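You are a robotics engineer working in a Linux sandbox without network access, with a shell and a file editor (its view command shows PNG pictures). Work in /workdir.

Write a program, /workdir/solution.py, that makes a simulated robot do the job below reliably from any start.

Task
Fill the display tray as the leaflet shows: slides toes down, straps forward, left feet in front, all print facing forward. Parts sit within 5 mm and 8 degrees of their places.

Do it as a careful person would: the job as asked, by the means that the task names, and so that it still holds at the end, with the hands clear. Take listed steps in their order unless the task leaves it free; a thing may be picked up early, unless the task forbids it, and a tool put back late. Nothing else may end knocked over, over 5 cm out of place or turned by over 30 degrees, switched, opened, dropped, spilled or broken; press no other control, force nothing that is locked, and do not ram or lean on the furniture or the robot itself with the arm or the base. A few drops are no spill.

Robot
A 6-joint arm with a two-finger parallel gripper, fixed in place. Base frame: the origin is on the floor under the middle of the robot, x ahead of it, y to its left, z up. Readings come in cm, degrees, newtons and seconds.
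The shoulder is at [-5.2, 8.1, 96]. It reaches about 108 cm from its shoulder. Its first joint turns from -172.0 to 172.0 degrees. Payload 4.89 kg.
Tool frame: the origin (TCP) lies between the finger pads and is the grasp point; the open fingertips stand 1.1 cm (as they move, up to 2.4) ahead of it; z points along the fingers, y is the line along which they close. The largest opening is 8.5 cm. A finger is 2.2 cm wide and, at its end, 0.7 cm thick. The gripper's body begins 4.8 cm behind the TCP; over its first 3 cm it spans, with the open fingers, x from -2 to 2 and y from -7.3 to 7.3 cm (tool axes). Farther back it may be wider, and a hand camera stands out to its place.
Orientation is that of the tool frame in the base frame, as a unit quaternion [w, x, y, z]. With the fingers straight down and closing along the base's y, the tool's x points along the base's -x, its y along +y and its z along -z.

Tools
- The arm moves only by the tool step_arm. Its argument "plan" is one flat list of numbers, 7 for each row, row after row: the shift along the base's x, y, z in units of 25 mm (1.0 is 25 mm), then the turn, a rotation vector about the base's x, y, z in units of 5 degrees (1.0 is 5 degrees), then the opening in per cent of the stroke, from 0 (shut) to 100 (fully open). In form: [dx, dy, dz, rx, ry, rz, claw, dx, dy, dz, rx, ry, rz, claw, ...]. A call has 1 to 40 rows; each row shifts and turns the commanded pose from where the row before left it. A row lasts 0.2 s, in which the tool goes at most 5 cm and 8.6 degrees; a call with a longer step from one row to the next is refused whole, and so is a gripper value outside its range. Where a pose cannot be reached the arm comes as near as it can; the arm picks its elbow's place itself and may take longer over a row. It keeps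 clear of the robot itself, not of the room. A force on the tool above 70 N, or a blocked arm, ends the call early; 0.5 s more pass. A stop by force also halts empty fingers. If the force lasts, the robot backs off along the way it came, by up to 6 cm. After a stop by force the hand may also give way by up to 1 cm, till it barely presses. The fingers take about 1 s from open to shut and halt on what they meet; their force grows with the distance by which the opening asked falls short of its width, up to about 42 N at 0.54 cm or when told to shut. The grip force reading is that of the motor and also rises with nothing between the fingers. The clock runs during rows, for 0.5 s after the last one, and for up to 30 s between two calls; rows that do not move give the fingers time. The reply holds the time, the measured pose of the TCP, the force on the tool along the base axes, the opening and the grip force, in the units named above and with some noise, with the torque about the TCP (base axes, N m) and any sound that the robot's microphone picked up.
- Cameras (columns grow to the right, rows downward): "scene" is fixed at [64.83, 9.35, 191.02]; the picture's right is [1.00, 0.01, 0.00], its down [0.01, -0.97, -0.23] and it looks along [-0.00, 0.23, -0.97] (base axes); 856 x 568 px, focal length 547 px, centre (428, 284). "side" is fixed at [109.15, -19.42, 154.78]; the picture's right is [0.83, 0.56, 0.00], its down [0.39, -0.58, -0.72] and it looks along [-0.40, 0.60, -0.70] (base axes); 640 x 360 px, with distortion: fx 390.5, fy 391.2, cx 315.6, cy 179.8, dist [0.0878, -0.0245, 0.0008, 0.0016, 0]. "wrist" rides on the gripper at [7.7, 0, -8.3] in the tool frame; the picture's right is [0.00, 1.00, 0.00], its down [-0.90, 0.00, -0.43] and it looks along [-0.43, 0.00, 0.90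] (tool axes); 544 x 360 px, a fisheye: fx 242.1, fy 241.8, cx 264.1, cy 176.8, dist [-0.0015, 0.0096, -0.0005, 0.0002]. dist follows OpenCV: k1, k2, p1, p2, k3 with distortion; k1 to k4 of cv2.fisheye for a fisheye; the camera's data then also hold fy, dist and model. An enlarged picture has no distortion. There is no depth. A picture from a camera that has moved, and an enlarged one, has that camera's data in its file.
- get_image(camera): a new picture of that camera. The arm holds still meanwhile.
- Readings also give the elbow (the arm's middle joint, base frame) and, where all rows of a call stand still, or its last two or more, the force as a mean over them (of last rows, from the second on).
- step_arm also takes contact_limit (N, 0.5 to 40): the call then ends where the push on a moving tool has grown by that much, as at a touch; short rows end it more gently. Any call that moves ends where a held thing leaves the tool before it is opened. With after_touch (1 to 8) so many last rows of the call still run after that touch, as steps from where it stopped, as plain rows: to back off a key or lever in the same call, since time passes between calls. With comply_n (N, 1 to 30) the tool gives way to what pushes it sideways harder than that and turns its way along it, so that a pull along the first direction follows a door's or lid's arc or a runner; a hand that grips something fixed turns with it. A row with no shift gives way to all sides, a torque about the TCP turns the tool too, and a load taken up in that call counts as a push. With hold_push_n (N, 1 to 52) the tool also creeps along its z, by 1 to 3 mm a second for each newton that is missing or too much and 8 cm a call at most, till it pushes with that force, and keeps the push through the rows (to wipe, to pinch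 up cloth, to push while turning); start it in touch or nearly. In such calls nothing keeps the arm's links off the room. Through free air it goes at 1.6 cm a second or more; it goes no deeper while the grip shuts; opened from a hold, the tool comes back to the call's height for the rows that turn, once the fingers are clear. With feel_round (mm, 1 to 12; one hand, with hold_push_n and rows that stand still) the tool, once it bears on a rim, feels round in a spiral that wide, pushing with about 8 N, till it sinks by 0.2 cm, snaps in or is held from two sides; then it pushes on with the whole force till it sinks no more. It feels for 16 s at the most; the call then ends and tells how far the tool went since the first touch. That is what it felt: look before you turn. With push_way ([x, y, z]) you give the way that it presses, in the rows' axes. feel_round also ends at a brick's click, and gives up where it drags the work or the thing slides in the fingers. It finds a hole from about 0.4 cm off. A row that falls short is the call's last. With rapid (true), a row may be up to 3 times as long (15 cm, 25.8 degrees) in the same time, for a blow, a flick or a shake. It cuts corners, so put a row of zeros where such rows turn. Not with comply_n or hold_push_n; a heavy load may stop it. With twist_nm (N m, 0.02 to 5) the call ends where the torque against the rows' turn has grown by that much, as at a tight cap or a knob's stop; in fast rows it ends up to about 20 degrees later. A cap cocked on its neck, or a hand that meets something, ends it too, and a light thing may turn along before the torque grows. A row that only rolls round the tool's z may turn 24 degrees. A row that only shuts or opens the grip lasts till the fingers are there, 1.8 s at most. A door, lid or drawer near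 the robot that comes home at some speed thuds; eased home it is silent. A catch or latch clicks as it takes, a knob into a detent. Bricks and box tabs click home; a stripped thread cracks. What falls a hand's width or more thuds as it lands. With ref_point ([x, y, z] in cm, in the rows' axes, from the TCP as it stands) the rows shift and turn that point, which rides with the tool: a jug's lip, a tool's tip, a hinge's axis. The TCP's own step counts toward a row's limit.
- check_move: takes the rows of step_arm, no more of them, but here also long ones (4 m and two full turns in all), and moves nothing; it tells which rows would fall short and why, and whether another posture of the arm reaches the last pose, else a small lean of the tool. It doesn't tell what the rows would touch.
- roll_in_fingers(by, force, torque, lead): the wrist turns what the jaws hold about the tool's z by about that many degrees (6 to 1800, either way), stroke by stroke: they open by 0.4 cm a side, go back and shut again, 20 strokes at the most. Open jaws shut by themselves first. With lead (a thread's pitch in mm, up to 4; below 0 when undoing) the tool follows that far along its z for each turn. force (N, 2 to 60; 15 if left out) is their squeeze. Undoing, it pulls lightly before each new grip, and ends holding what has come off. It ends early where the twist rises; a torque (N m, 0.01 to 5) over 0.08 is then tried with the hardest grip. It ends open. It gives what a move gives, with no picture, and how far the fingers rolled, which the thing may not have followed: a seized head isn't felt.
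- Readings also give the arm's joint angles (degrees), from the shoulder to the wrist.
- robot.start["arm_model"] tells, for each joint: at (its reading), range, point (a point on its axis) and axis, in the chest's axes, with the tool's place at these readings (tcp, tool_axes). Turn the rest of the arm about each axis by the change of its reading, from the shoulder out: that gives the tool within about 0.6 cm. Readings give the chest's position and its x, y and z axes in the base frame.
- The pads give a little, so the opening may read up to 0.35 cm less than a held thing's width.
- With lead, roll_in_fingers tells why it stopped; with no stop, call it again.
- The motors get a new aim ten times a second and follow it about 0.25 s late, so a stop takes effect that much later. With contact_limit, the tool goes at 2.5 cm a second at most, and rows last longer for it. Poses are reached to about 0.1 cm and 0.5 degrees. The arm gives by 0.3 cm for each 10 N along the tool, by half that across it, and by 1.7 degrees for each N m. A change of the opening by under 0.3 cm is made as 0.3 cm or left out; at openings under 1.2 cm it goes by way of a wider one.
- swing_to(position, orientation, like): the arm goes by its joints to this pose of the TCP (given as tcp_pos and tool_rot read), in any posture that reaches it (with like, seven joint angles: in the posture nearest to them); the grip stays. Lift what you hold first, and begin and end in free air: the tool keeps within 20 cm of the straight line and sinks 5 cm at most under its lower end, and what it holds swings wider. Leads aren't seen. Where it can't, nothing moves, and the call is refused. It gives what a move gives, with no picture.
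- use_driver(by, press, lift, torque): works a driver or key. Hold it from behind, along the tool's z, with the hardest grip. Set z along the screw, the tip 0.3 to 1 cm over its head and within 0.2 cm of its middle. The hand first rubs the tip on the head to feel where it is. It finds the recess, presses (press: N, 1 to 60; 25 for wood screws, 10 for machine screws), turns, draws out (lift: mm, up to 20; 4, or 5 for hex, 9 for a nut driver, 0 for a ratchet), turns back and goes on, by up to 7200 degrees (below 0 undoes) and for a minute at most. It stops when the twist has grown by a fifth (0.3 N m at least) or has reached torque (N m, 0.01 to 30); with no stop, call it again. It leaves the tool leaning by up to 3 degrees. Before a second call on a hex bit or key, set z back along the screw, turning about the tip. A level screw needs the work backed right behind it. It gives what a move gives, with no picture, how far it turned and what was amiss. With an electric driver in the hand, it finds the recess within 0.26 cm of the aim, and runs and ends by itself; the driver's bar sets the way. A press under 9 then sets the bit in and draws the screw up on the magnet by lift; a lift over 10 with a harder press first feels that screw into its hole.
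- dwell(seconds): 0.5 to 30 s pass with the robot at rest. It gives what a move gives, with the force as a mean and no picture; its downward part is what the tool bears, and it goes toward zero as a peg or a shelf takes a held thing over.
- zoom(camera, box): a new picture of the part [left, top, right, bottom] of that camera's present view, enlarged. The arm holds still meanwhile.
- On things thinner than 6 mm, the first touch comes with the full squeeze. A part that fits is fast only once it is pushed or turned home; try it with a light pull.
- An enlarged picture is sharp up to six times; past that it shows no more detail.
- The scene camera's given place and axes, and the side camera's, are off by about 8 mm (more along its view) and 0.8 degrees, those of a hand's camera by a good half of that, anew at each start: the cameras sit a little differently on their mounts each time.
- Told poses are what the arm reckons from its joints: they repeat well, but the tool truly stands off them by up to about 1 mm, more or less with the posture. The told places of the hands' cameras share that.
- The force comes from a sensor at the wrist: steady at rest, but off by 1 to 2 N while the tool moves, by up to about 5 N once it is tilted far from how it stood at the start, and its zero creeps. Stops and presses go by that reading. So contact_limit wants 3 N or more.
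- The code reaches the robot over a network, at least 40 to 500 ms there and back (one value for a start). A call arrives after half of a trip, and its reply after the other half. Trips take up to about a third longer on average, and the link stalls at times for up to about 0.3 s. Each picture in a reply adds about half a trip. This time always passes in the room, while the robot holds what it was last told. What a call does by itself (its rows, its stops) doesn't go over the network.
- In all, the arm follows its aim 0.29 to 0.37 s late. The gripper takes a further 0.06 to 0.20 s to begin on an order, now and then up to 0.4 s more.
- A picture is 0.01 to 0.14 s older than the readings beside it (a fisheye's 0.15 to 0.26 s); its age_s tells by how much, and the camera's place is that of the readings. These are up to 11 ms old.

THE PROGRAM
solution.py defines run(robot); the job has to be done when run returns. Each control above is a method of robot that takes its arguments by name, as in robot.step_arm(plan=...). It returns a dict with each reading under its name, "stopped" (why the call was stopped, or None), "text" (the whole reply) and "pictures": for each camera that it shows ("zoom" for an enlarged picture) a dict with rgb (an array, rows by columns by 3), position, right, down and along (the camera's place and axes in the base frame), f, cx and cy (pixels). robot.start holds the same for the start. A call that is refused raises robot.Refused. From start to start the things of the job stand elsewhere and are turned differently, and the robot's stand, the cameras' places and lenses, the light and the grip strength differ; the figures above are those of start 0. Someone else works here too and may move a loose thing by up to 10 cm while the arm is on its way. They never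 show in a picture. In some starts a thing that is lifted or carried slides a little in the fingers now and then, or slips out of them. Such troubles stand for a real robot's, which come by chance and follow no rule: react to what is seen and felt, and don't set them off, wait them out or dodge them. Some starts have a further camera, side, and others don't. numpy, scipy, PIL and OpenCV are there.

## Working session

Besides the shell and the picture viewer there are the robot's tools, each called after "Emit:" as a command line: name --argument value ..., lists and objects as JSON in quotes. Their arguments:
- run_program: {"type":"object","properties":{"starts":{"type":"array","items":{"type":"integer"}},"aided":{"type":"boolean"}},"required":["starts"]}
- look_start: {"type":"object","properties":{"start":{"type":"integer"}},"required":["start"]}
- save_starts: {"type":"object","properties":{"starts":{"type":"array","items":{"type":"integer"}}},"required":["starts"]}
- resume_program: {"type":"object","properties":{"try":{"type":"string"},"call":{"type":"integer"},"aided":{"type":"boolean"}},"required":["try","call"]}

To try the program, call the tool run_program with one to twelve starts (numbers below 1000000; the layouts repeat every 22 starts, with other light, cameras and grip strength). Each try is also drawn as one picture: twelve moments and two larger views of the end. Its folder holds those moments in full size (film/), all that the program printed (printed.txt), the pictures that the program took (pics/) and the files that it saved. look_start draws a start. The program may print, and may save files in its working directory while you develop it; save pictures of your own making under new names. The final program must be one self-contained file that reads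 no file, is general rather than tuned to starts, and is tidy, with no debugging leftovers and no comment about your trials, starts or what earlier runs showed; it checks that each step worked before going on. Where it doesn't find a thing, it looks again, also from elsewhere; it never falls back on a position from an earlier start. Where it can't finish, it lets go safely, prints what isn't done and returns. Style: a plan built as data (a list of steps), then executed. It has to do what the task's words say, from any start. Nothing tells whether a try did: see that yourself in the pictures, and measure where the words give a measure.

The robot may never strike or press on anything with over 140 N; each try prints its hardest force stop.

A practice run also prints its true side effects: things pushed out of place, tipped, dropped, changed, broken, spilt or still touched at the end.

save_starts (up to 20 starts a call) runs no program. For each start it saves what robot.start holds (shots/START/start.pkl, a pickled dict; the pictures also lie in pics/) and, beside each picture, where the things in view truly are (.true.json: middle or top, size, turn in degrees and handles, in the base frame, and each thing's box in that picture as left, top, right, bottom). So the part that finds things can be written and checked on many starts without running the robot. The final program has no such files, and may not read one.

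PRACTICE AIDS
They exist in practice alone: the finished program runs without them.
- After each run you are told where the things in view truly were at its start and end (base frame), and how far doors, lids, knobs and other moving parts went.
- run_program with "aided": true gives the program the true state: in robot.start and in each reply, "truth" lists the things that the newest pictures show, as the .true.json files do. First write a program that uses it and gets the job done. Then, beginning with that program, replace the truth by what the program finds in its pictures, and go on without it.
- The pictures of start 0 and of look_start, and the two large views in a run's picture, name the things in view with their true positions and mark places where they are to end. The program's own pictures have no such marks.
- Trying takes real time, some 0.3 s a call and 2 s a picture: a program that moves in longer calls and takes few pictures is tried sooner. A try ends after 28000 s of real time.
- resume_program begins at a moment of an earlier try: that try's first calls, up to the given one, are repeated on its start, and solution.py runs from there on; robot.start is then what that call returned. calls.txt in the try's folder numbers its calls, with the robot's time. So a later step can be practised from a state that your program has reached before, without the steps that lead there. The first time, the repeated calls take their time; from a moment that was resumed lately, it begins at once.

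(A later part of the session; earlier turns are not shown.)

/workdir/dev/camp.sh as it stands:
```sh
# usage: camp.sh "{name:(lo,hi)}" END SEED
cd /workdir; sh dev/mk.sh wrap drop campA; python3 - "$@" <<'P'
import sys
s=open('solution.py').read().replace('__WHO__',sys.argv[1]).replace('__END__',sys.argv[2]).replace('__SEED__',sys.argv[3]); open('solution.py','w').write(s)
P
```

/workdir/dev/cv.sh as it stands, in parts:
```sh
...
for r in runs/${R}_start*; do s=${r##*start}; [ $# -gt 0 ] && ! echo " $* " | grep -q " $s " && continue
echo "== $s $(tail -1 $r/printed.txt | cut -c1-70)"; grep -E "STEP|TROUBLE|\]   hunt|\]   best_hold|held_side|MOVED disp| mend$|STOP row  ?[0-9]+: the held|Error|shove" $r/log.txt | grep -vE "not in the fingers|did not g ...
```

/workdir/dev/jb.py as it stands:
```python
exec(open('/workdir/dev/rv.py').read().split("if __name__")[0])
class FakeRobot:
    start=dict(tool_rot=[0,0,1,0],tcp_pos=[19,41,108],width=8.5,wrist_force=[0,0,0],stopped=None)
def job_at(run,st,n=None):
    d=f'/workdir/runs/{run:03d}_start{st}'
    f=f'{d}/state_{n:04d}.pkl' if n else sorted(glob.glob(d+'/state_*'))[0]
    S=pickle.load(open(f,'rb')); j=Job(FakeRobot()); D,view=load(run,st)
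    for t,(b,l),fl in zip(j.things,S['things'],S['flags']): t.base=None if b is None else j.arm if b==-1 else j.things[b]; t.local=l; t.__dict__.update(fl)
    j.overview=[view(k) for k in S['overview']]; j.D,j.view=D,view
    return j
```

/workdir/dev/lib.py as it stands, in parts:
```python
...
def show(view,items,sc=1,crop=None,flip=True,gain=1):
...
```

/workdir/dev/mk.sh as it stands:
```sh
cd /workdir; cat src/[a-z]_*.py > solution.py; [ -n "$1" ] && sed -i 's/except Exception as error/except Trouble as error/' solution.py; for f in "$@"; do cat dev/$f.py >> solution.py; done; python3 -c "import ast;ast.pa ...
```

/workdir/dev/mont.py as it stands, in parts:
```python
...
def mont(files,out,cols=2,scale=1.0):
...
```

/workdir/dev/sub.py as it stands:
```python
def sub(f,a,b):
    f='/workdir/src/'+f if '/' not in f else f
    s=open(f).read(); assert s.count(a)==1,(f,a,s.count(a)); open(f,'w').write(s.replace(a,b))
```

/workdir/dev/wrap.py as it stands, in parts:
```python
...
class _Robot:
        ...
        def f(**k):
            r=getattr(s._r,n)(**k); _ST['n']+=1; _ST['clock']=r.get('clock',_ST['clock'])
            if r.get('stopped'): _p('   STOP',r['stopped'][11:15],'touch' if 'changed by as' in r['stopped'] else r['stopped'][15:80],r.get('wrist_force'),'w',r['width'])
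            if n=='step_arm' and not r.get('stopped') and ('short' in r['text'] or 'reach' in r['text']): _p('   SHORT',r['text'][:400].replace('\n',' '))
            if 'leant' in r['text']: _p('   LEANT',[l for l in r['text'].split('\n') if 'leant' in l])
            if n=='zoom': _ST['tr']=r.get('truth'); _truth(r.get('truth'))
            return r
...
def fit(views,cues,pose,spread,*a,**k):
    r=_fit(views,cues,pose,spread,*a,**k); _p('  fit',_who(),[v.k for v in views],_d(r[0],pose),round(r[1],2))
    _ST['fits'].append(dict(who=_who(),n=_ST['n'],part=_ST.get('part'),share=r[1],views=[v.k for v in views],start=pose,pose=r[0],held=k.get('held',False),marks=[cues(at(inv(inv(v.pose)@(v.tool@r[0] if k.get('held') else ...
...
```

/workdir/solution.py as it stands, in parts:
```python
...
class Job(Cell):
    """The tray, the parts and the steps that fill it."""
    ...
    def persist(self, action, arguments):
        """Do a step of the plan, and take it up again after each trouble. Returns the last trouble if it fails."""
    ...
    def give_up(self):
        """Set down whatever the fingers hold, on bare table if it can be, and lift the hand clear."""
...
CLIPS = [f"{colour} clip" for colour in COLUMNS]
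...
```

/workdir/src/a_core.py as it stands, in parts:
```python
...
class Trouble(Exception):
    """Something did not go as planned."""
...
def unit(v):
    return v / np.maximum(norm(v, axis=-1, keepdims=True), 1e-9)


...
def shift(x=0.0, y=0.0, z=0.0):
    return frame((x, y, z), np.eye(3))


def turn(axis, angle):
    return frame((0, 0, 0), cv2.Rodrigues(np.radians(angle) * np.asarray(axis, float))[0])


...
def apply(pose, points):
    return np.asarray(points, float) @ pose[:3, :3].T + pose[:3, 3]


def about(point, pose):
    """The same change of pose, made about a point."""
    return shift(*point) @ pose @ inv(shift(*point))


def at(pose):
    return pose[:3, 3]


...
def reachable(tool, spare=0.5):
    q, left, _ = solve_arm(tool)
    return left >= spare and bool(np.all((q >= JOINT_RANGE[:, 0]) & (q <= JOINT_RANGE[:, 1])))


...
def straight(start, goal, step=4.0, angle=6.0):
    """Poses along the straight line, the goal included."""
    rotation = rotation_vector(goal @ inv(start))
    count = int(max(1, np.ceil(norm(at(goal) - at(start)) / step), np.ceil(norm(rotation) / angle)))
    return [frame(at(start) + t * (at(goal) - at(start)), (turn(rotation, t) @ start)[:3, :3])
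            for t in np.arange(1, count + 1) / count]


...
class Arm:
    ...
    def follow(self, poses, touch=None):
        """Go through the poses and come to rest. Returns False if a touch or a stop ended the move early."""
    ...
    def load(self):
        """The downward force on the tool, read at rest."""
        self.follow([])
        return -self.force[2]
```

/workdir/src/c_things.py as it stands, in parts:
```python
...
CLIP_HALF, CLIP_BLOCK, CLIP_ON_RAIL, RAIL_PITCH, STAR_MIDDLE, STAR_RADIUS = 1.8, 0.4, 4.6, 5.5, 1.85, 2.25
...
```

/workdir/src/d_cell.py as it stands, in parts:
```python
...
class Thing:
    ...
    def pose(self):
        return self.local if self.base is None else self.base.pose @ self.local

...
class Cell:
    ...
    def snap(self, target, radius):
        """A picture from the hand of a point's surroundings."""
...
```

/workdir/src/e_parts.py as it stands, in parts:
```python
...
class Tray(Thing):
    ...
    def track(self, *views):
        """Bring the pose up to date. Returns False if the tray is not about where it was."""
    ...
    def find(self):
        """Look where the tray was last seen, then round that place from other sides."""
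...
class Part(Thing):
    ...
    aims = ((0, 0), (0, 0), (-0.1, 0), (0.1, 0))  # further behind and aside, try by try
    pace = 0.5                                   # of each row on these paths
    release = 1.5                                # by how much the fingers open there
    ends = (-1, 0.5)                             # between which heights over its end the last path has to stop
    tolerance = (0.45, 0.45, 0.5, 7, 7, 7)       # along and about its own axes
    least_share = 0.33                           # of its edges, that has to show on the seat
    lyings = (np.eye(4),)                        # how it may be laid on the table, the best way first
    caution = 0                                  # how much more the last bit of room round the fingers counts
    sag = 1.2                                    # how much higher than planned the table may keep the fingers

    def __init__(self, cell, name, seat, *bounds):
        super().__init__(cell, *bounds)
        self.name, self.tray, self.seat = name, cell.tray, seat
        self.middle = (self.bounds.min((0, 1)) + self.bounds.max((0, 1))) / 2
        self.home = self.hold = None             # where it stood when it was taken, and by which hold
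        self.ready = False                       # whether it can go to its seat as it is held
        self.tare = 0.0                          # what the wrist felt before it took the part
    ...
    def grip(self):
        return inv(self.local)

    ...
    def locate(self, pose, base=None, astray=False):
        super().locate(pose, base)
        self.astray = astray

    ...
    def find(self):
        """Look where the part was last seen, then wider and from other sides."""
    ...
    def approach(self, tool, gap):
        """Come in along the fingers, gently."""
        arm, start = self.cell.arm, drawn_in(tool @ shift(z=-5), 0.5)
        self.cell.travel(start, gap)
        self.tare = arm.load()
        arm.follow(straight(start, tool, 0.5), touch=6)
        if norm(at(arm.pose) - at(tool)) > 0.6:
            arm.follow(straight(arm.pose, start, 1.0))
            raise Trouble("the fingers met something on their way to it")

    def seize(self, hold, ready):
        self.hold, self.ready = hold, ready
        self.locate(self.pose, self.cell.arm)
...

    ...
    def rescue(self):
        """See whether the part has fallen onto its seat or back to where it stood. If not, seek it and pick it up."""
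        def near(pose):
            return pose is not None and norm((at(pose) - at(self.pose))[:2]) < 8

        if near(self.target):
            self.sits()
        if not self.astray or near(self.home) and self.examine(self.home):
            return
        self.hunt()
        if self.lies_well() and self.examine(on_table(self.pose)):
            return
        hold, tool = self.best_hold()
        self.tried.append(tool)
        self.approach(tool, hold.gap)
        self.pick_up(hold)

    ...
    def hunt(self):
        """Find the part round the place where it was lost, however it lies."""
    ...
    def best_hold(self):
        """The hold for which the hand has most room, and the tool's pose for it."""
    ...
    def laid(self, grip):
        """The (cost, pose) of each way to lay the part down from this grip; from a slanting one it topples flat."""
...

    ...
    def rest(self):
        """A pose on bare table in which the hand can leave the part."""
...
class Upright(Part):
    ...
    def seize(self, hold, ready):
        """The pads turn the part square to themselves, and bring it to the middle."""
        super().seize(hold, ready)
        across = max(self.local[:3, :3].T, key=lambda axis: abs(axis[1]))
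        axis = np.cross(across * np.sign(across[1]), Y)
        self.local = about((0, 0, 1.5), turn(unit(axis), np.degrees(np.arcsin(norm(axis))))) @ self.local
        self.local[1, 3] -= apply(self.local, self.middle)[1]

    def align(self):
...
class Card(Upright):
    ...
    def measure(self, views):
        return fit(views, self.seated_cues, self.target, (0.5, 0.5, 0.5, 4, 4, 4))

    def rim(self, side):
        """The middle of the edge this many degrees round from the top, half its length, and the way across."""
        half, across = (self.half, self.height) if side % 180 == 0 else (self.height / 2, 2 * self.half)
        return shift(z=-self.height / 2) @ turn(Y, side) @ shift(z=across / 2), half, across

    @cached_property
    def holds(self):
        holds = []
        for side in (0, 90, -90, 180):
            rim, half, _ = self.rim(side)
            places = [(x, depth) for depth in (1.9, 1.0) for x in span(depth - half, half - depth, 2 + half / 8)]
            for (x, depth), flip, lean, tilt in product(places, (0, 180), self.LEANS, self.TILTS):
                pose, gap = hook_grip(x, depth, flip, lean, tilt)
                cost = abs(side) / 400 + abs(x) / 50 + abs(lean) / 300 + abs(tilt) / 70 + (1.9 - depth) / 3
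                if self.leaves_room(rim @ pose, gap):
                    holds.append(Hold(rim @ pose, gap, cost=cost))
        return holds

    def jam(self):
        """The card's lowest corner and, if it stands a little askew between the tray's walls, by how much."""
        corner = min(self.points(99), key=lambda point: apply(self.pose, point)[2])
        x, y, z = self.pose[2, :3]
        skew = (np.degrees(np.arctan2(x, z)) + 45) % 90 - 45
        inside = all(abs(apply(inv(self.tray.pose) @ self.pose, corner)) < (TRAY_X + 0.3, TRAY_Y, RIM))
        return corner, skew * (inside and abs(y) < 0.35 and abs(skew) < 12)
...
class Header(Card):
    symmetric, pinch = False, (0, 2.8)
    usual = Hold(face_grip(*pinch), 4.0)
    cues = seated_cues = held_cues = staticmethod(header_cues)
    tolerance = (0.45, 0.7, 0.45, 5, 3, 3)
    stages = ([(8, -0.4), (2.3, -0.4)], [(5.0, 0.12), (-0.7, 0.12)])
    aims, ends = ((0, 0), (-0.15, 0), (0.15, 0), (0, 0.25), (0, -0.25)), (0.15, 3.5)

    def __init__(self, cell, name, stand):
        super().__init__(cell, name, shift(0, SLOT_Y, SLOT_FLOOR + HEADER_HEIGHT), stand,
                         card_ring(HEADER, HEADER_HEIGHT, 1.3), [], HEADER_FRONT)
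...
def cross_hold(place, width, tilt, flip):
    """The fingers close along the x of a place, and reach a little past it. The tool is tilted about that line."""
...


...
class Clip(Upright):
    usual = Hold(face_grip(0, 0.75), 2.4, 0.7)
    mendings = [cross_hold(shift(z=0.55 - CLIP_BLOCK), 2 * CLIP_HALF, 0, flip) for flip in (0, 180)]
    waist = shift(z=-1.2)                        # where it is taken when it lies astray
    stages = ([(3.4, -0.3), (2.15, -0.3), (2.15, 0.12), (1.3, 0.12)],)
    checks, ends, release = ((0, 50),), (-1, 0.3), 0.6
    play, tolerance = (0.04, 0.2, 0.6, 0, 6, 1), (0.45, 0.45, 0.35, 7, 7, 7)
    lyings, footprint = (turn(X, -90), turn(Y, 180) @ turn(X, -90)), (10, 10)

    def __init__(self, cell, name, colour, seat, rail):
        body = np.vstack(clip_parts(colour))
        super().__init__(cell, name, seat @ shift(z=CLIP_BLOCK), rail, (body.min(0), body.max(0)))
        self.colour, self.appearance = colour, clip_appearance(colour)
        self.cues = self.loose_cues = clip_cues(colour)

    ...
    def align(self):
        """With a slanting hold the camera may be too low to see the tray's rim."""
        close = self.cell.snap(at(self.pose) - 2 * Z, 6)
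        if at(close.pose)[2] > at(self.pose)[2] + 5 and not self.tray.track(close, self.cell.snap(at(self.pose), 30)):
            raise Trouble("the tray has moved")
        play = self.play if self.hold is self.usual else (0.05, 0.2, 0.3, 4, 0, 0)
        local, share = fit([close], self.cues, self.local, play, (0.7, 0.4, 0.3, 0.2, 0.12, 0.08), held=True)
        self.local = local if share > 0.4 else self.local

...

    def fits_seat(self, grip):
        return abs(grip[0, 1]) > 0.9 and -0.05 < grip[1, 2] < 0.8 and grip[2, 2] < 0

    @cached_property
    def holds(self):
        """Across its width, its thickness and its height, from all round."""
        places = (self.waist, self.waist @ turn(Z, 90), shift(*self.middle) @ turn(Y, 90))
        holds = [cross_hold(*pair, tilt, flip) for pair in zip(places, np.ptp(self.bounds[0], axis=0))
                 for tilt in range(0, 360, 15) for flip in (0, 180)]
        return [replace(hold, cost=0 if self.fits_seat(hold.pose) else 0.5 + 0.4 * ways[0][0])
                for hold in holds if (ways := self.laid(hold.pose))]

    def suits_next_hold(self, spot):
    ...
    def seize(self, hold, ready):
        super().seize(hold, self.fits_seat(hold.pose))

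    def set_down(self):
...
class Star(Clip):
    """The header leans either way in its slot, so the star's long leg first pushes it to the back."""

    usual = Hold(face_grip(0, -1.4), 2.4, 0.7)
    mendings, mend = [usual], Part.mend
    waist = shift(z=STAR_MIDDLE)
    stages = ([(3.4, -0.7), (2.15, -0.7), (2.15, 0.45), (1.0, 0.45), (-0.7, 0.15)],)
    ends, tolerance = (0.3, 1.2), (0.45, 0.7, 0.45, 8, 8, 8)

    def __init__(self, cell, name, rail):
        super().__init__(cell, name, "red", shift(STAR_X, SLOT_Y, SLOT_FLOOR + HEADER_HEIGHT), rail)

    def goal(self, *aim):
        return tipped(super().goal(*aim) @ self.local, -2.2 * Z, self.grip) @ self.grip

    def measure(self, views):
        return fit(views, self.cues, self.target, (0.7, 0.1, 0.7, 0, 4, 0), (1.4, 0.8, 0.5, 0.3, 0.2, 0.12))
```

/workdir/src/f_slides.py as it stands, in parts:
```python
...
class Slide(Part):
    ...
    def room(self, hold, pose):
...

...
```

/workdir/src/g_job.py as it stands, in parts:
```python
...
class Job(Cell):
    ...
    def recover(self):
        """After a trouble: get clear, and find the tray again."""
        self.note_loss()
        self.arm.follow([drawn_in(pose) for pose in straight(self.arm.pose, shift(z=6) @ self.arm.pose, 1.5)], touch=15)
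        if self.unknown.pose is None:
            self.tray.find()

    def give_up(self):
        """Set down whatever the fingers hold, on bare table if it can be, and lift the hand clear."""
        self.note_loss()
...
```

```bash
cd /workdir; for s in 160 161; do echo == $s; awk '/STEP green clip/{f=1} f' runs/056_start$s/log.txt | grep -E "STEP|TROUBLE|INJECT|\]   hunt|\]   best_hold|  rest|lower feed|sits adv|SHORT|STOP" | grep -v "not in the fingers" | cut -c1-165 | awk '!/did not get through \(stopped/' | head -48; done
```

```text
== 160
[432 1069s] STEP green clip
[442 1093s]   rest set_down<advance [-19.2 -14.6   2.7] z [-0.9   0.11  0.42]
[443 1097s] INJECT green clip at [ -7.83 -17.35   7.55]
[462 1142s] INJECT green clip at [ -7.95 -17.35   4.59]
[481 1188s]   rest set_down<advance [-23.6 -13.8   2.8] z [-0.9   0.11  0.42]
[482 1192s] INJECT green clip at [ -7.84 -17.31   7.59]
[507 1253s]   hunt rescue<advance at [ -7.  -14.6   1. ] tilt 114 true 113 err [-0.03  0.07  0.08]
[507 1253s]   best_hold rescue<advance cost 0.50 gap 5.0 tip [ 0.   0.7 -1.2] way [ 0.  1. -0.] world [-0.25 -0.33 -0.91] room -0.2
[510 1269s]    STOP row  touch [-0.9, 0.2, 2.3] w 5.0
[511 1271s] TROUBLE ('the fingers met something on their way to it',) approach<rescue
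[535 1329s]   hunt rescue<advance at [ -7.1 -14.5   1. ] tilt 115 true 113 err [-0.01  0.06  0.06]
[535 1329s]   best_hold rescue<advance cost 0.50 gap 5.0 tip [ 0.   0.7 -1. ] way [0.   0.97 0.26] world [-0.11 -0.14 -0.99] room -0.3
[539 1346s]    STOP row  1: the held thing left the tool; the commanded pose is now the me [0.0, 0.4, 1.5] w 0.0
[564 1406s]   hunt rescue<advance at [ -8.3 -14.7   0.6] tilt 98 true 97 err [-0.03  0.07  0.04]
[564 1406s]   best_hold rescue<advance cost 0.50 gap 5.0 tip [ 0.   0.6 -0.9] way [0.   0.87 0.5 ] world [ 0.23  0.3  -0.93] room 0.2
[569 1426s]   rest set_down<advance [-31.2 -12.1   0.5] z [ 0.8 -0.6  0. ]
[591 1483s]   hunt rescue<advance at [-32.8 -12.6   0.4] tilt 90 true 90 err [ 0.05 -0.01  0.05]
[591 1483s]   best_hold rescue<advance cost 0.00 gap 5.0 tip [ 0.   0.5 -1.7] way [ 0.    0.71 -0.71] world [-0.57  0.42 -0.71] room 1.3
[603 1518s]   lower feed<put left 0.01 off [ 0.02  0.01 -0.03  0.13 -0.39  0.33] F [ 0.82 -0.11  2.76] w 3.6
[607 1524s]   sits advance<_ipart green clip True err [ 0.01  0.    0.07 -0.   -0.44 -0.  ] true [-3.41 -5.89  9.  ] (0, 0)
[607 1524s] STEP orange clip
[617 1546s]   rest set_down<advance [-20.8 -15.6   2.7] z [-0.72  0.54  0.42]
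[639 1603s]   hunt rescue<advance at [-19.8 -15.3   0.4] tilt 90 true 90 err [-0.07 -0.01  0.09]
[639 1603s]   best_hold rescue<advance cost 0.00 gap 5.0 tip [ 0.   0.5 -1.7] way [ 0.    0.71 -0.71] world [ 0.57 -0.41 -0.71] room 8.4
[653 1645s]    STOP row  touch [0.5, 0.0, 2.4] w 3.6
[653 1645s]   lower feed<put left 0.54 off [ 0.36 -0.03 -0.39 -0.38  0.09 -0.2 ] F [0.5 0.  2.4] w 3.6
[661 1656s]    STOP row  touch [-0.4, 0.6, 2.2] w 3.6
[661 1656s]   lower feed<put left 0.45 off [ 0.29 -0.02 -0.35 -0.07  0.3   0.14] F [-1.29 -0.73  6.58] w 3.6
[669 1666s]    STOP row  touch [0.9, 0.3, 2.3] w 3.6
[669 1666s]   lower feed<put left 0.33 off [ 0.24 -0.01 -0.23 -0.24  0.89  0.15] F [0.57 0.47 5.75] w 3.6
[677 1677s]    STOP row  touch [0.4, 1.1, 2.6] w 3.6
[677 1677s]   lower feed<put left 0.38 off [ 0.25 -0.   -0.28 -0.24  0.2   0.07] F [-1.01 -0.15  5.91] w 3.6
[678 1680s] TROUBLE ('it catches on its way in',) put<advance
[682 1691s]   rest set_down<advance [-28.3 -14.4   1.6] z [ 0.84 -0.34  0.42]
[705 1750s]   hunt rescue<advance at [-29.  -14.9   0.4] tilt 89 true 90 err [ 0.03 -0.02  0.02]
[705 1750s]   best_hold rescue<advance cost 0.50 gap 5.0 tip [ 0.   0.7 -1.2] way [ 0.  1. -0.] world [ 0.01 -0.   -1.  ] room 6.6
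[710 1769s]   rest set_down<advance [-31.  -14.6   0.3] z [ 0.93 -0.38  0.  ]
[712 1776s]    STOP row  touch [-0.6, -0.1, 2.2] w 3.6
[732 1825s]   hunt rescue<advance at [-32.3 -15.3   0.4] tilt 89 true 90 err [ 0.06 -0.    0.04]
[732 1825s]   best_hold rescue<advance cost 0.00 gap 5.0 tip [ 0.   0.5 -1.7] way [ 0.    0.71 -0.71] world [-0.65  0.26 -0.72] room 1.1
[744 1860s]   lower feed<put left -0.01 off [ 0.04  0.09 -0.03 -0.28 -0.17 -0.16] F [0.34 0.54 2.28] w 3.6
[748 1866s]   sits advance<_ipart orange clip True err [-0.02  0.   -0.    0.    0.34  0.  ] true [ 3.3  -5.94  9.  ] (-1, 0)
[748 1866s] STEP purple clip
[758 1888s]   rest set_down<advance [-18.  -15.2   2.8] z [-0.72  0.55  0.42]
[759 1893s] INJECT purple clip at [ -1.78 -16.59   7.59]
[778 1938s]   rest set_down<advance [-19.2 -14.6   2.8] z [-0.9   0.11  0.42]
[779 1942s] INJECT purple clip at [ -1.47 -16.62   7.61]
[806 2008s]   hunt rescue<advance at [  7.  -10.    2.7] tilt 88 true None err None
== 161
[466 1155s] STEP green clip
[476 1178s]   rest set_down<advance [-24.9  -8.8   2.7] z [-0.76  0.5   0.42]
[477 1183s] INJECT green clip at [-11.53 -15.17   7.57]
[504 1249s]   hunt rescue<advance at [-13.1  -6.3   1.6] tilt 1 true 180 err [-0.06 -0.   -0.08]
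[504 1249s]   best_hold rescue<advance cost 0.00 gap 5.0 tip [ 0.   0.3 -1.8] way [ 0.    0.5  -0.87] world [ 0.39  0.34 -0.86] room -0.3
[507 1264s]    STOP row  touch [1.0, -0.7, 1.3] w 5.04
[508 1266s] TROUBLE ('the fingers met something on their way to it',) approach<rescue
[530 1318s]   hunt rescue<advance at [-13.   -7.    1.5] tilt 180 true 180 err [-0.02  0.06  0.02]
[530 1318s]   best_hold rescue<advance cost 1.70 gap 5.0 tip [ 0.  -0.3 -0.6] way [ 0.   -0.5   0.87] world [ 0.37  0.34 -0.86] room -0.3
[533 1333s]    STOP row  touch [1.5, -0.6, 0.9] w 5.04
[534 1335s] TROUBLE ('the fingers met something on their way to it',) approach<rescue
[556 1386s]   hunt rescue<advance at [-13.   -7.1   1.5] tilt 180 true 180 err [-0.04  0.03  0.04]
[556 1386s]   best_hold rescue<advance cost 1.70 gap 5.0 tip [ 0.  -0.3 -0.6] way [ 0.   -0.5   0.87] world [ 0.38  0.34 -0.86] room -0.3
[559 1402s]    STOP row  touch [1.4, -0.6, 2.4] w 5.04
[560 1404s] TROUBLE ('the fingers met something on their way to it',) approach<rescue
[582 1456s]   hunt rescue<advance at [-13.   -7.1   1.6] tilt 179 true 180 err [-0.01  0.02  0.09]
[582 1456s]   best_hold rescue<advance cost 1.70 gap 5.0 tip [ 0.  -0.3 -0.6] way [ 0.   -0.5   0.87] world [ 0.38  0.34 -0.86] room -0.3
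[585 1471s]    STOP row  touch [1.7, -0.3, 2.4] w 5.04
[586 1473s] TROUBLE ('the fingers met something on their way to it',) approach<rescue
[608 1523s]   hunt rescue<advance at [-13.   -7.1   1.5] tilt 180 true 180 err [-0.01  0.05  0.04]
[608 1523s]   best_hold rescue<advance cost 1.70 gap 5.0 tip [ 0.  -0.3 -0.6] way [ 0.   -0.5   0.87] world [ 0.37  0.34 -0.86] room -0.3
[611 1536s]    STOP row  touch [1.2, -0.6, 2.4] w 5.04
[612 1538s] TROUBLE ('the fingers met something on their way to it',) approach<rescue
[634 1590s]   hunt rescue<advance at [-13.   -7.1   1.6] tilt 180 true 180 err [0.01 0.02 0.06]
[634 1590s]   best_hold rescue<advance cost 1.70 gap 5.0 tip [ 0.  -0.3 -0.6] way [ 0.   -0.5   0.87] world [ 0.37  0.34 -0.86] room -0.3
[637 1603s]    STOP row  touch [1.9, -0.7, 0.9] w 5.04
[638 1605s] TROUBLE ('the fingers met something on their way to it',) approach<rescue
[660 1655s]   hunt rescue<advance at [-13.   -7.    1.5] tilt 179 true 180 err [0.   0.05 0.03]
[660 1655s]   best_hold rescue<advance cost 1.70 gap 5.0 tip [ 0.  -0.3 -0.6] way [ 0.   -0.5   0.87] world [ 0.37  0.35 -0.86] room -0.3
[663 1667s]    STOP row  touch [2.0, -1.0, 0.6] w 5.04
[664 1669s] TROUBLE ('the fingers met something on their way to it',) approach<rescue
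[686 1719s]   hunt rescue<advance at [-13.   -7.    1.5] tilt 179 true 180 err [-0.04  0.03  0.02]
[686 1719s]   best_hold rescue<advance cost 1.70 gap 5.0 tip [ 0.  -0.3 -0.6] way [ 0.   -0.5   0.87] world [ 0.36  0.35 -0.86] room -0.4
[689 1731s]    STOP row  touch [2.3, -0.3, 1.0] w 5.04
[690 1733s] TROUBLE ('the fingers met something on their way to it',) approach<rescue
[712 1783s]   hunt rescue<advance at [-13.   -7.1   1.6] tilt 179 true 180 err [-0.03  0.03  0.05]
[712 1783s]   best_hold rescue<advance cost 1.70 gap 5.0 tip [ 0.  -0.3 -0.6] way [ 0.   -0.5   0.87] world [ 0.38  0.34 -0.86] room -0.3
[715 1797s]    STOP row  touch [1.9, -1.0, 1.3] w 5.04
[716 1799s] TROUBLE ('the fingers met something on their way to it',) approach<rescue
[738 1850s]   hunt rescue<advance at [-13.   -7.    1.5] tilt 179 true 180 err [-0.04  0.05  0.03]
[738 1850s]   best_hold rescue<advance cost 1.70 gap 5.0 tip [ 0.  -0.3 -0.6] way [ 0.   -0.5   0.87] world [ 0.38  0.34 -0.86] room -0.3
[741 1865s]    STOP row  touch [1.6, -1.6, 1.8] w 5.04
[742 1867s] TROUBLE ('the fingers met something on their way to it',) approach<rescue
[764 1918s]   hunt rescue<advance at [-13.   -7.1   1.6] tilt 180 true 180 err [-0.02  0.04  0.05]
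[764 1918s]   best_hold rescue<advance cost 1.70 gap 5.0 tip [ 0.  -0.3 -0.6] way [ 0.   -0.5   0.87] world [ 0.37  0.34 -0.86] room -0.3
[767 1932s]    STOP row  touch [1.3, -0.4, 2.1] w 5.04
[768 1934s] TROUBLE ('the fingers met something on their way to it',) approach<rescue
[790 1987s]   hunt rescue<advance at [-13.   -7.1   1.5] tilt 180 true 180 err [-0.03  0.05  0.04]
```

```bash
cd /workdir; f(){ grep -E "STEP|TROUBLE|INJECT|\]   hunt|\]   best_hold|lower feed|sits adv|SHORT|DROP|left the tool" | grep -v "not in the fingers" | sed -E 's/ [0-9]+s\]/]/; s/[a-z_]+<[a-z_]+//; s/ +/ /g; s/ off \[[^]]*\]//; s/; the commanded.*//' | cut -c1-135 | awk '!/did not get through \(stopped/'; }; echo 160; awk '/^\[779 /{f=1} f' runs/056_start160/log.txt | f | head -8; echo 161; awk '/^\[790 /{f=1} f' runs/056_start161/log.txt | f | head -14;  echo 163; awk '/STEP star/{f=1} f' runs/056_start163/log.txt | f | head -22; echo 164; awk '/STEP orange clip/{f=1} f' runs/056_start164/log.txt | f | head -16; echo 165; awk '/STEP star/{f=1} f' runs/056_start165/log.txt | f | head -14; echo 162; awk '/STEP star/{f=1} f' runs/056_start162/log.txt | f | head -14
```

```text
160
[779] INJECT purple clip at [ -1.47 -16.62 7.61]
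[806] hunt at [ 7. -10. 2.7] tilt 88 true None err None
[806] best_hold cost 0.50 gap 5.0 tip [ 0. 0.7 -1. ] way [0. 0.97 0.26] world [ 0.28 0.05 -0.96] room -0.3
[834] hunt at [-19.6 -15.2 0.4] tilt 87 true None err None
[834] best_hold cost 0.50 gap 5.0 tip [ 0. 0.7 -1.2] way [ 0. 1. -0.] world [ 0.04 -0.04 -1. ] room 4.3
[861] hunt at [-27.1 -11.8 0.4] tilt 88 true None err None
[861] best_hold cost 0.00 gap 5.0 tip [ 0. 0.5 -1.7] way [ 0. 0.71 -0.71] world [-0.09 0.67 -0.73] room 2.3
[867] SHORT clock: 2191.1 tcp_pos: [53.29, 52.98, 95.45] tool_rot: [-0.115, 0.862, 0.333, 0.363] wrist_force: [0.7, 1.1, 0.9] moment: [
161
[790] hunt at [-13. -7.1 1.5] tilt 180 true 180 err [-0.03 0.05 0.04]
[790] best_hold cost 1.70 gap 5.0 tip [ 0. -0.3 -0.6] way [ 0. -0.5 0.87] world [ 0.37 0.34 -0.86] room -0.4
[817] hunt at [-32.9 -11.3 0.4] tilt 90 true 90 err [-0.03 -0. -0.01]
[817] best_hold cost 0.87 gap 5.0 tip [ 0. -0.5 -1.7] way [ 0. -0.71 -0.71] world [-0.67 0.23 -0.71] room 0.8
[845] hunt at [-33.9 -11.8 0.4] tilt 90 true 90 err [ 0. -0.03 0.09]
[845] best_hold cost 0.00 gap 5.0 tip [ 0. 0.5 -1.7] way [ 0. 0.71 -0.71] world [ 0.66 -0.24 -0.71] room 17.8
[852] SHORT clock: 2178.1 tcp_pos: [51.88, 57.51, 92.56] tool_rot: [-0.137, 0.881, 0.286, 0.351] wrist_force: [2.0, -1.0, 1.4] moment: 
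[852] TROUBLE ('the arm did not get through (None)',) 
[860] SHORT clock: 2199.5 tcp_pos: [52.0, 57.68, 88.07] tool_rot: [-0.125, 0.887, 0.287, 0.34] wrist_force: [2.0, -1.3, 1.0] moment: [0
[861] SHORT clock: 2200.4 tcp_pos: [51.99, 57.69, 88.05] tool_rot: [-0.124, 0.889, 0.288, 0.333] wrist_force: [2.3, -1.0, 1.0] moment: 
[862] SHORT clock: 2201.4 tcp_pos: [51.89, 57.73, 88.12] tool_rot: [-0.122, 0.89, 0.29, 0.33] wrist_force: [2.0, -0.7, 1.0] moment: [-0
[863] SHORT clock: 2202.3 tcp_pos: [51.88, 57.73, 88.11] tool_rot: [-0.118, 0.891, 0.291, 0.327] wrist_force: [2.0, -0.8, 1.1] moment: 
[864] SHORT clock: 2203.5 tcp_pos: [51.78, 57.76, 87.75] tool_rot: [-0.118, 0.891, 0.291, 0.328] wrist_force: [1.8, -1.1, 1.4] moment: 
[864] lower left 1.73 F [ 1.8 -1.1 1.4] w 3.6
163
[986] STEP star
[997] INJECT star at [ 8.86 -22.02 7.65]
[1057] TROUBLE ('it is not to be found',) 
[1116] TROUBLE ('it is not to be found',) 
[1174] TROUBLE ('it is not to be found',) 
[1232] TROUBLE ('it is not to be found',) 
[1290] TROUBLE ('it is not to be found',) 
[1348] TROUBLE ('it is not to be found',) 
[1406] TROUBLE ('it is not to be found',) 
[1464] TROUBLE ('it is not to be found',) 
[1523] TROUBLE ('it is not to be found',) 
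[1549] hunt at [ 12.2 -22.4 2.1] tilt 85 true None err None
[1549] best_hold cost 0.64 gap 2.1 tip [0.5 0. 1.7] way [ 0.97 0. -0.26] world [-0.11 0.14 -0.98] room 0.9
[1576] hunt at [ 19.2 -17.7 0.4] tilt 94 true None err None
[1576] best_hold cost 0.87 gap 8.5 tip [-1. -1. 0.5] way [-0.71 -0.71 -0. ] world [-0.7 0.15 -0.69] room 4.6
[1583] STOP row 16: the held thing left the tool
[1638] TROUBLE ('it is not to be found',) 
[1692] TROUBLE ('it is not to be found',) 
[1746] TROUBLE ('it is not to be found',) 
164
[639] STEP orange clip
[671] hunt at [ 22.2 -17.7 0.6] tilt 104 true 90 err [ 0.04 -0.17 0.01]
[671] best_hold cost 1.70 gap 5.0 tip [ 0. -0.7 -1. ] way [ 0. -0.97 0.26] world [ 0.01 -0.03 -1. ] room 1.6
[698] hunt at [ 23.7 -18.8 0.4] tilt 89 true 90 err [-0.08 -0.04 -0.01]
[698] best_hold cost 0.00 gap 5.0 tip [ 0. 0.5 -1.7] way [ 0. 0.71 -0.71] world [-0.59 -0.36 -0.72] room 6.5
[710] lower left 0.99 F [-2.3 1.3 -0.4] w 3.61
[717] lower left -0.03 F [-2.28 1.22 0.02] w 3.61
[721] sits orange clip False err [-0. 0. 0. 0. 0. -0.] true None []
[773] TROUBLE ('it is not to be found',) 
[829] TROUBLE ('it is not to be found',) 
[885] TROUBLE ('it is not to be found',) 
[941] TROUBLE ('it is not to be found',) 
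[997] TROUBLE ('it is not to be found',) 
[1053] TROUBLE ('it is not to be found',) 
[1109] TROUBLE ('it is not to be found',) 
[1165] TROUBLE ('it is not to be found',) 
165
[833] STEP star
[844] INJECT star at [ 9.96 -18.88 7.54]
[867] hunt at [ 6.9 -8.8 0.4] tilt 95 true None err None
[867] best_hold cost 0.50 gap 8.5 tip [0.4 1.3 0.5] way [ 0.26 0.97 -0. ] world [ 0.23 0.01 -0.97] room -0.3
[871] TROUBLE ('the fingers met something on their way to it',) 
[893] hunt at [ 6.9 -8.8 0.3] tilt 95 true None err None
[893] best_hold cost 0.50 gap 8.5 tip [0.4 1.3 0.5] way [ 0.26 0.97 -0. ] world [ 0.25 0.02 -0.97] room -0.3
[897] TROUBLE ('the fingers met something on their way to it',) 
[919] hunt at [ 6.9 -8.7 0.3] tilt 95 true None err None
[919] best_hold cost 0.50 gap 8.5 tip [0.4 1.3 0.5] way [ 0.26 0.97 -0. ] world [ 0.28 0.04 -0.96] room -0.3
[923] TROUBLE ('the fingers met something on their way to it',) 
[945] hunt at [ 6.9 -8.8 0.3] tilt 95 true None err None
[945] best_hold cost 0.50 gap 8.5 tip [0.4 1.3 0.5] way [ 0.26 0.97 -0. ] world [ 0.26 0.03 -0.97] room -0.3
[949] TROUBLE ('the fingers met something on their way to it',) 
162
[762] STEP star
[773] INJECT star at [ 15.12 -18.62 7.54]
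[793] INJECT star at [ 15.06 -18.7 7.58]
[818] hunt at [ 14.6 -15.7 0.6] tilt 89 true None err None
[818] best_hold cost 1.70 gap 8.5 tip [-0.4 -1.3 0.5] way [-0.26 -0.97 -0. ] world [ 0.01 0.03 -1. ] room 0.0
[845] hunt at [ 31.2 -10.9 0.3] tilt 94 true None err None
[845] best_hold cost 0.87 gap 5.7 tip [ 0. -0.5 2.4] way [ 0. -0.71 0.71] world [ 0.63 0.2 -0.75] room 6.8
[872] hunt at [36.6 -9.5 0.3] tilt 93 true None err None
[872] best_hold cost 0.50 gap 5.7 tip [0. 0.8 1.8] way [ 0. 1. -0.] world [-0. -0.06 -1. ] room 11.4
[876] STOP row 1: the held thing left the tool
[899] hunt at [37.4 -8.5 0.3] tilt 93 true None err None
[899] best_hold cost 0.50 gap 5.7 tip [0. 0.7 2.2] way [0. 0.87 0.5 ] world [-0.03 0.45 -0.89] room 11.8
[905] STOP row 5: the held thing left the tool
[928] hunt at [37.6 -8.9 0.3] tilt 94 true None err None
```

```bash
cd /workdir; cat > /tmp/t1.py <<'E'
exec(open('/workdir/dev/jb.py').read())
ims=[]
for st,lo,hi in ((163,1004,1022),(165,860,867),(164,712,721)):
    D,view=load(56,st)
    ks=[k for k,v in enumerate(D['views']) if lo<=v['n']<=hi][-4:]
    print(st,ks,[D['views'][k]['n'] for k in ks])
    for k in ks: ims.append(show(view(k),[],0.62))
mont(ims,'/workdir/v/a.png',4)
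E
python3 /tmp/t1.py; grep -E "fit hunt" runs/056_start163/log.txt | awk -F'[][ ]+' '$2>1000 && $2<1060' | awk '{print $1,$NF}' | tr '\n' ' '; grep -E "^\[(70[0-9]|71[0-9]|72[01]) " runs/056_start164/log.txt | cut -c1-150
```

```text
163 [309, 310, 311, 312] [1016, 1018, 1020, 1022]
165 [265, 266, 267, 268] [861, 863, 865, 867]
164 [223, 224] [712, 721]
[1024 0.02 [1024 0.07 [1024 0.07 [1024 0.11 [1024 0.15 [1024 0.14 [1024 0.13 [1024 0.05 [1024 0.03 [1033 0.0 [1033 0.1 [1033 0.0 [1033 0.1 [1033 0.03 [1033 0.07 [1033 0.1 [1033 0.0 [1033 0.0 [1049 0.0 [1049 0.38 [1049 0.3 [1049 0.66 [1049 0.47 [1049 0.4 [1049 0.53 [1049 0.38 [1049 0.31 [1057 0.0 [1057 0.0 [1057 0.0 [1057 0.08 [1057 0.02 [1057 0.01 [1057 0.03 [1057 0.0 [1057 0.0 [700 1778s]   load approach<rescue -1.37 w 5.04
[702 1783s]   grip seize<seize 0.0 -> 3.61
[705 1791s]    held orange size  centre err [ 0.01  0.03 -0.1 ] tilt err 2
[705 1791s]   fit align<feed [222] [ 0.05 -0.25 -0.34 -1.21 -0.    0.  ] 0.83
[710 1798s]    STOP row  touch [-2.3, 1.3, -0.4] w 3.61
[710 1798s]   lower feed<put left 0.99 off [-0.57 -0.03 -0.83 -0.06  0.23 -0.01] F [-2.3  1.3 -0.4] w 3.61
[712 1800s]    truth green right-fo [ 47.3  72.7  81.8 135.   91. ] from [ 47.2  72.7  81.8 138.   93. ]
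[712 1800s]    held orange size  centre err [-0.07  0.31  0.26] tilt err 0
[712 1800s]    truth purple right-f [ 57.1  63.1  81.9 135.   90. ] from [ 57.3  63.4  81.8 137.   91. ]
[712 1800s]   fit align<feed [223] [ 0.   -0.08 -0.01 -1.46 -0.   -0.  ] 0.51
[717 1808s]   lower feed<put left -0.03 off [ 0.04  0.03 -0.01 -0.08  0.3   0.15] F [-2.28  1.22  0.02] w 3.61
[718 1810s]   grip let_go<put 4.2 -> 4.23
[721 1814s]   fit track<views [224] [-0.09 -0.16  0.    0.    0.   -0.31] 0.82
[721 1814s]   fit track<views [224] [-0.05 -0.26  0.    0.    0.   -0.12] 0.44
[721 1814s]   fit track<views [224] [ 0.03 -0.11  0.    0.    0.    0.18] 0.45
[721 1814s]   fit measure<judge [224] [ 0.  0.  0.  0.  0. -0.] 0.0
[721 1814s]   fit measure<judge [224] [ 0.  0.  0.  0.  0. -0.] 0.0
[721 1814s]   sits advance<_ipart orange clip False err [-0.  0.  0.  0.  0. -0.] true None []
```

View /workdir/v/a.png

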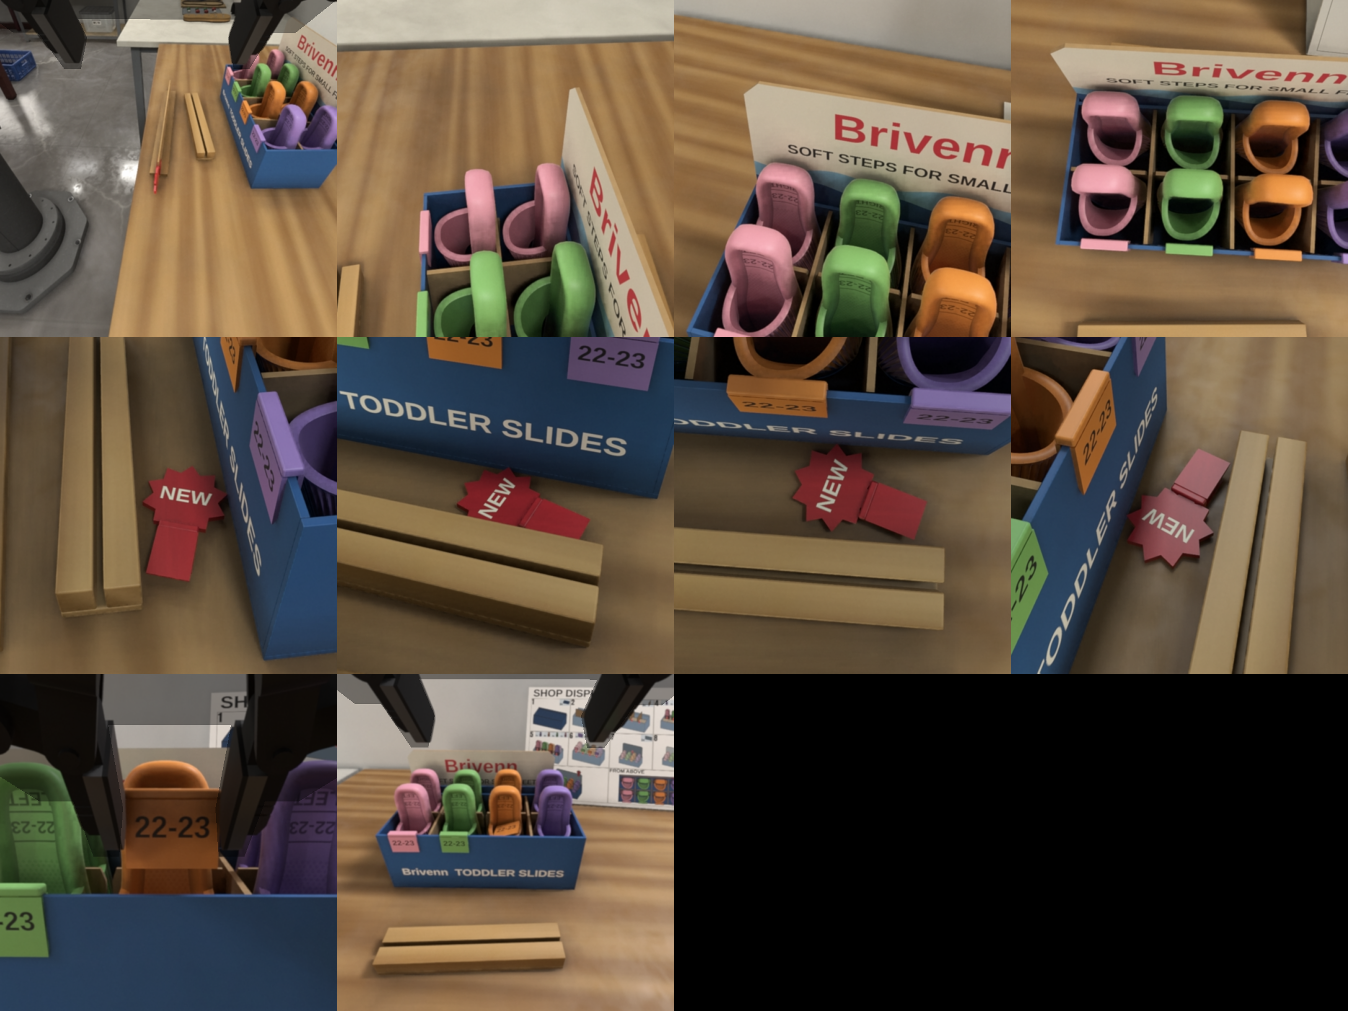

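```bash
cd /workdir; cat > /tmp/e4.py <<'E'
exec(open('/workdir/dev/sub.py').read())
sub('e_parts.py','''        """The pads turn the part square to themselves, and bring it to the middle."""
        super().seize(hold, ready)
        across = max(self.local[:3, :3].T, key=lambda axis: abs(axis[1]))
        axis = np.cross(across * np.sign(across[1]), Y)
        self.local = about((0, 0, 1.5), turn(unit(axis), np.degrees(np.arcsin(norm(axis))))) @ self.local
        self.local[1, 3] -= apply(self.local, self.middle)[1]
''','''        """Pads on its faces turn the part square to themselves, and bring it to the middle."""
        super().seize(hold, ready)
        if hold.width < 1:
            axis = np.cross(self.local[:3, 1] * np.sign(self.local[1, 1]), Y)
            self.local = about((0, 0, 1.5), turn(unit(axis), np.degrees(np.arcsin(norm(axis))))) @ self.local
            self.local[1, 3] = 0
''')
sub('e_parts.py','''    waist = shift(z=-1.2)                        # where it is taken when it lies astray
''','''    # Where, and how wide, it is taken when it lies astray. It can go to its seat from the first place only.
    places = [(shift(z=-0.7), 2 * CLIP_HALF), (shift(z=-2), 2 * CLIP_HALF), (shift(z=-1.5) @ turn(Z, 90), 0.7)]
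    places += [(shift(x, 0, -1.5) @ turn(Y, 90), 3) for x in (-0.7, 0.7)]
''')
sub('e_parts.py','''    waist = shift(z=STAR_MIDDLE)
''','''    places = [(shift(z=STAR_MIDDLE) @ turn(Y, angle), 2 * STAR_RADIUS) for angle in (0, 45, -45)]
    places += [(shift(z=-1.7), 2), (shift(z=STAR_MIDDLE) @ turn(Z, 90), 0.3)]
''')
sub('e_parts.py','''    def fits_seat(self, grip):
        return abs(grip[0, 1]) > 0.9 and -0.05 < grip[1, 2] < 0.8 and grip[2, 2] < 0

    @cached_property
    def holds(self):
        """Across its width, its thickness and its height, from all round."""
        places = (self.waist, self.waist @ turn(Z, 90), shift(*self.middle) @ turn(Y, 90))
        holds = [cross_hold(*pair, tilt, flip) for pair in zip(places, np.ptp(self.bounds[0], axis=0))
                 for tilt in range(0, 360, 15) for flip in (0, 180)]
        return [replace(hold, cost=0 if self.fits_seat(hold.pose) else 0.5 + 0.4 * ways[0][0])
                for hold in holds if (ways := self.laid(hold.pose))]
''','''    @cached_property
    def holds(self):
        """At each of its places, from all round. Those that cost nothing need no second grip."""
        holds = []
        for (k, place), tilt, flip in product(enumerate(self.places), range(0, 360, 15), (0, 180)):
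            hold = cross_hold(*place, tilt, flip)
            if k == 0 and tilt <= 45 and reachable(self.target @ hold.pose, 2):
                holds.append(hold)
            elif ways := self.laid(hold.pose):
                holds.append(replace(hold, cost=0.5 + 0.02 * k + 0.4 * ways[0][0]))
        return holds
''')
sub('e_parts.py','''        super().seize(hold, self.fits_seat(hold.pose))
''','''        super().seize(hold, ready or hold.cost == 0)
''')
sub('e_parts.py','''        """With a slanting hold the camera may be too low to see the tray's rim."""
        close = self.cell.snap(at(self.pose) - 2 * Z, 6)
        if at(close.pose)[2] > at(self.pose)[2] + 5 and not self.tray.track(close, self.cell.snap(at(self.pose), 30)):
            raise Trouble("the tray has moved")
        play = self.play if self.hold is self.usual else (0.05, 0.2, 0.3, 4, 0, 0)
        local, share = fit([close], self.cues, self.local, play, (0.7, 0.4, 0.3, 0.2, 0.12, 0.08), held=True)
''','''        """With any but the usual hold, the camera looks from the front, and can't tell how far off the wall is."""
        if self.hold is not self.usual:
            return
        close = self.cell.snap(at(self.pose) - 2 * Z, 6)
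        if not self.tray.track(close, self.cell.snap(at(self.pose), 30)):
            raise Trouble("the tray has moved")
        local, share = fit([close], self.cues, self.local, self.play, (0.7, 0.4, 0.3, 0.2, 0.12, 0.08), held=True)
''')
sub('e_parts.py','''            return
        self.hunt()
''','''            return
        self.tray.find()
        self.hunt()
''')
sub('e_parts.py','''    symmetric, pinch = False, (0, 2.8)
''','''    symmetric, colour, pinch = False, "red", (0, 2.8)
''')
sub('e_parts.py','''        arm.follow(straight(start, tool, 0.5), touch=6)
''','''        arm.follow(straight(start, tool, 0.5), touch=self.firmness)
''')
sub('e_parts.py','''    sag = 1.2 ''','''    firmness = 6                                 # N with which the fingers may push aside what is close beside it
    sag = 1.2 ''')
sub('e_parts.py','''    checks, ends, release = ((0, 50),), (-1, 0.3), 0.6
''','''    checks, ends, release, firmness = ((0, 50),), (-1, 0.3), 0.6, 12
''')
E
python3 /tmp/e4.py; cat > /tmp/t2.py <<'E'
exec(open('/workdir/dev/jb.py').read())
np.set_printoptions(suppress=True,precision=2,linewidth=200)
for run,st,n in ((51,150,434),(51,157,441),(51,156,566),(56,161,560),(56,165,897),(56,160,511),(56,160,570),(56,163,1554),(56,162,850)):
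    fs=sorted(glob.glob(f'/workdir/runs/{run:03d}_start{st}/state_*')); n=min((int(f[-8:-4]) for f in fs),key=lambda m:abs(m-n))
    j=job_at(run,st,n); p=next(p for p in j.parts.values() if p.astray or p.base is j.arm)
    print(st,n,p.name,p.astray,len(p.holds),sum(h.cost==0 for h in p.holds)); t=time.time()
    if p.astray:
        try: h,tool=p.best_hold()
        except Trouble as e: print(e); continue
        print('  hold',round(h.cost,2),h.width,'way',h.pose[:3,2],'world',tool[:3,2],'room',round(j.room(tool,h.gap,p),2))
        p.hold=h; j.arm.pose=tool; p.locate(p.pose,j.arm)
    else: p.hold=p.holds[0]
    try: r=p.rest(); print('  rest',apply(inv(j.tray.pose),at(r)),'front',-r[:3,1],'top',r[:3,2],'tool',(r@p.grip)[:3,2],round(time.time()-t,1))
    except Trouble as e: print(e)
E
python3 /tmp/t2.py; grep -n "colour" src/e_parts.py | head -20
```

```text
150 434 pink clip True 240 4
  hold 1.72 3.6 way [ 0.   -0.97 -0.26] world [ 0.16  0.18 -0.97] room 1.56
  rest [-20.   -14.43   0.35] front [ 0. -0. -1.] top [-0.28  0.96 -0.  ] tool [ 0.07 -0.25 -0.97] 3.5
157 441 pink clip True 240 6
  hold 1.76 3 way [-0.26 -0.97 -0.  ] world [ 0.05  0.25 -0.97] room 0.37
  rest [-22.41 -16.3    0.35] front [ 0. -0. -1.] top [ 0.53  0.85 -0.  ] tool [ 0.22 -0.14 -0.97] 3.5
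156 566 green clip True 240 4
  hold 0.7 3 way [ 0.71  0.71 -0.  ] world [ 0.62  0.34 -0.71] room -0.44
  rest [27.33 -8.73  1.08] front [ 0.38 -0.19  0.91] top [0.45 0.89 0.  ] tool [ 0.31 -0.15 -0.94] 4.5
161 564 green clip True 240 4
  hold 0.89 3.6 way [ 0.   -0.26  0.97] world [ 0.2   0.18 -0.96] room -0.24
  rest [-35.36 -11.27   0.15] front [ 0.85 -0.31  0.42] top [ 0.4  -0.14 -0.91] tool [ 0.6  -0.22 -0.77] 3.3
165 901 star True 240 8
  hold 0.52 4.5 way [0.35 0.87 0.35] world [ 0.19  0.39 -0.9 ] room -0.53
  rest [-28.59 -17.54   0.35] front [-0. -0.  1.] top [0.31 0.95 0.  ] tool [ 0.45  0.23 -0.87] 4.5
160 515 green clip True 240 8
  hold 0.5 3.6 way [0.   0.87 0.5 ] world [ 0.06  0.08 -0.99] room -0.09
  rest [-30.89 -14.92   0.86] front [-0.  0.  1.] top [ 0.8 -0.6  0. ] tool [ 0.4  -0.3  -0.87] 2.7
160 569 green clip False 240 8
  rest [-31.37 -11.76   0.45] front [-0.  0.  1.] top [ 0.93 -0.37  0.  ] tool [ 0.46 -0.19 -0.87] 2.3
163 1554 star False 240 8
  rest [-36.05 -14.76   2.85] front [ 0.41 -0.65  0.64] top [0.85 0.53 0.  ] tool [ 0.11 -0.66 -0.74] 3.3
162 850 star False 240 7
  rest [-29.85 -23.78   3.86] front [0.9  0.05 0.42] top [ 0.42  0.02 -0.91] tool [ 0.94  0.05 -0.35] 2.8
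318:                  and self.colour and part.colour == self.colour for box in part.boxes()] + cell.leaflet.boxes()
452:    colour, caution, sag, ends = None, 3, 0.15, (-1, 3)
683:    symmetric, colour, pinch = False, "red", (0, 2.8)
756:        """Look along the rail, and lay it through the clips. Returns the view, and their rough poses by colour."""
759:        found = {colour: pose for colour in (*COLUMNS, "red") for score, pose in
760:                 scan([view], clip_pattern(colour), at(self.pose), 16, yaws, 0.15) if score > 0.6}
779:    def __init__(self, cell, name, colour, seat, rail):
780:        body = np.vstack(clip_parts(colour))
782:        self.colour, self.appearance = colour, clip_appearance(colour)
783:        self.cues = self.loose_cues = clip_cues(colour)
797:        if (pose := found.get(self.colour)) is None:
800:        (_, pose), = scan(views, clip_pattern(self.colour), at(pose), 1.5, yaw_of(pose) + span(-9, 9, 3), 0.1)
818:        """Glare may hide the clip's own colour, so the wall's is used."""
825:            return self.cell.parts[f"{self.colour} left slide"].push_back()
```

```bash
cd /workdir; cat > dev/campB.py <<'E'

TRIES=7
PLAN=PLAN[:7]+[(n,Job.install,[n]) for n in CLIPS+['header','star']]+PLAN[10:11]
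def _run(robot):
    job=Job(robot); out=[]
    for name,action,arguments in PLAN:
        if trouble:=job.persist(action,arguments):
            job.give_up(); out.append(trouble); job.busy_with=None
            if name=='header': break
    print(out,[p.name for p in job.parts.values() if not p.done])
E
sh dev/camp.sh "{'pink clip':(1,13),'orange clip':(1,13),'star':(1,13)}" 12 7; cat dev/campB.py >> solution.py; python3 -c "import ast;ast.parse(open('/workdir/solution.py').read())"; cp -r src old/src_v13
```

```text
(no output)
```

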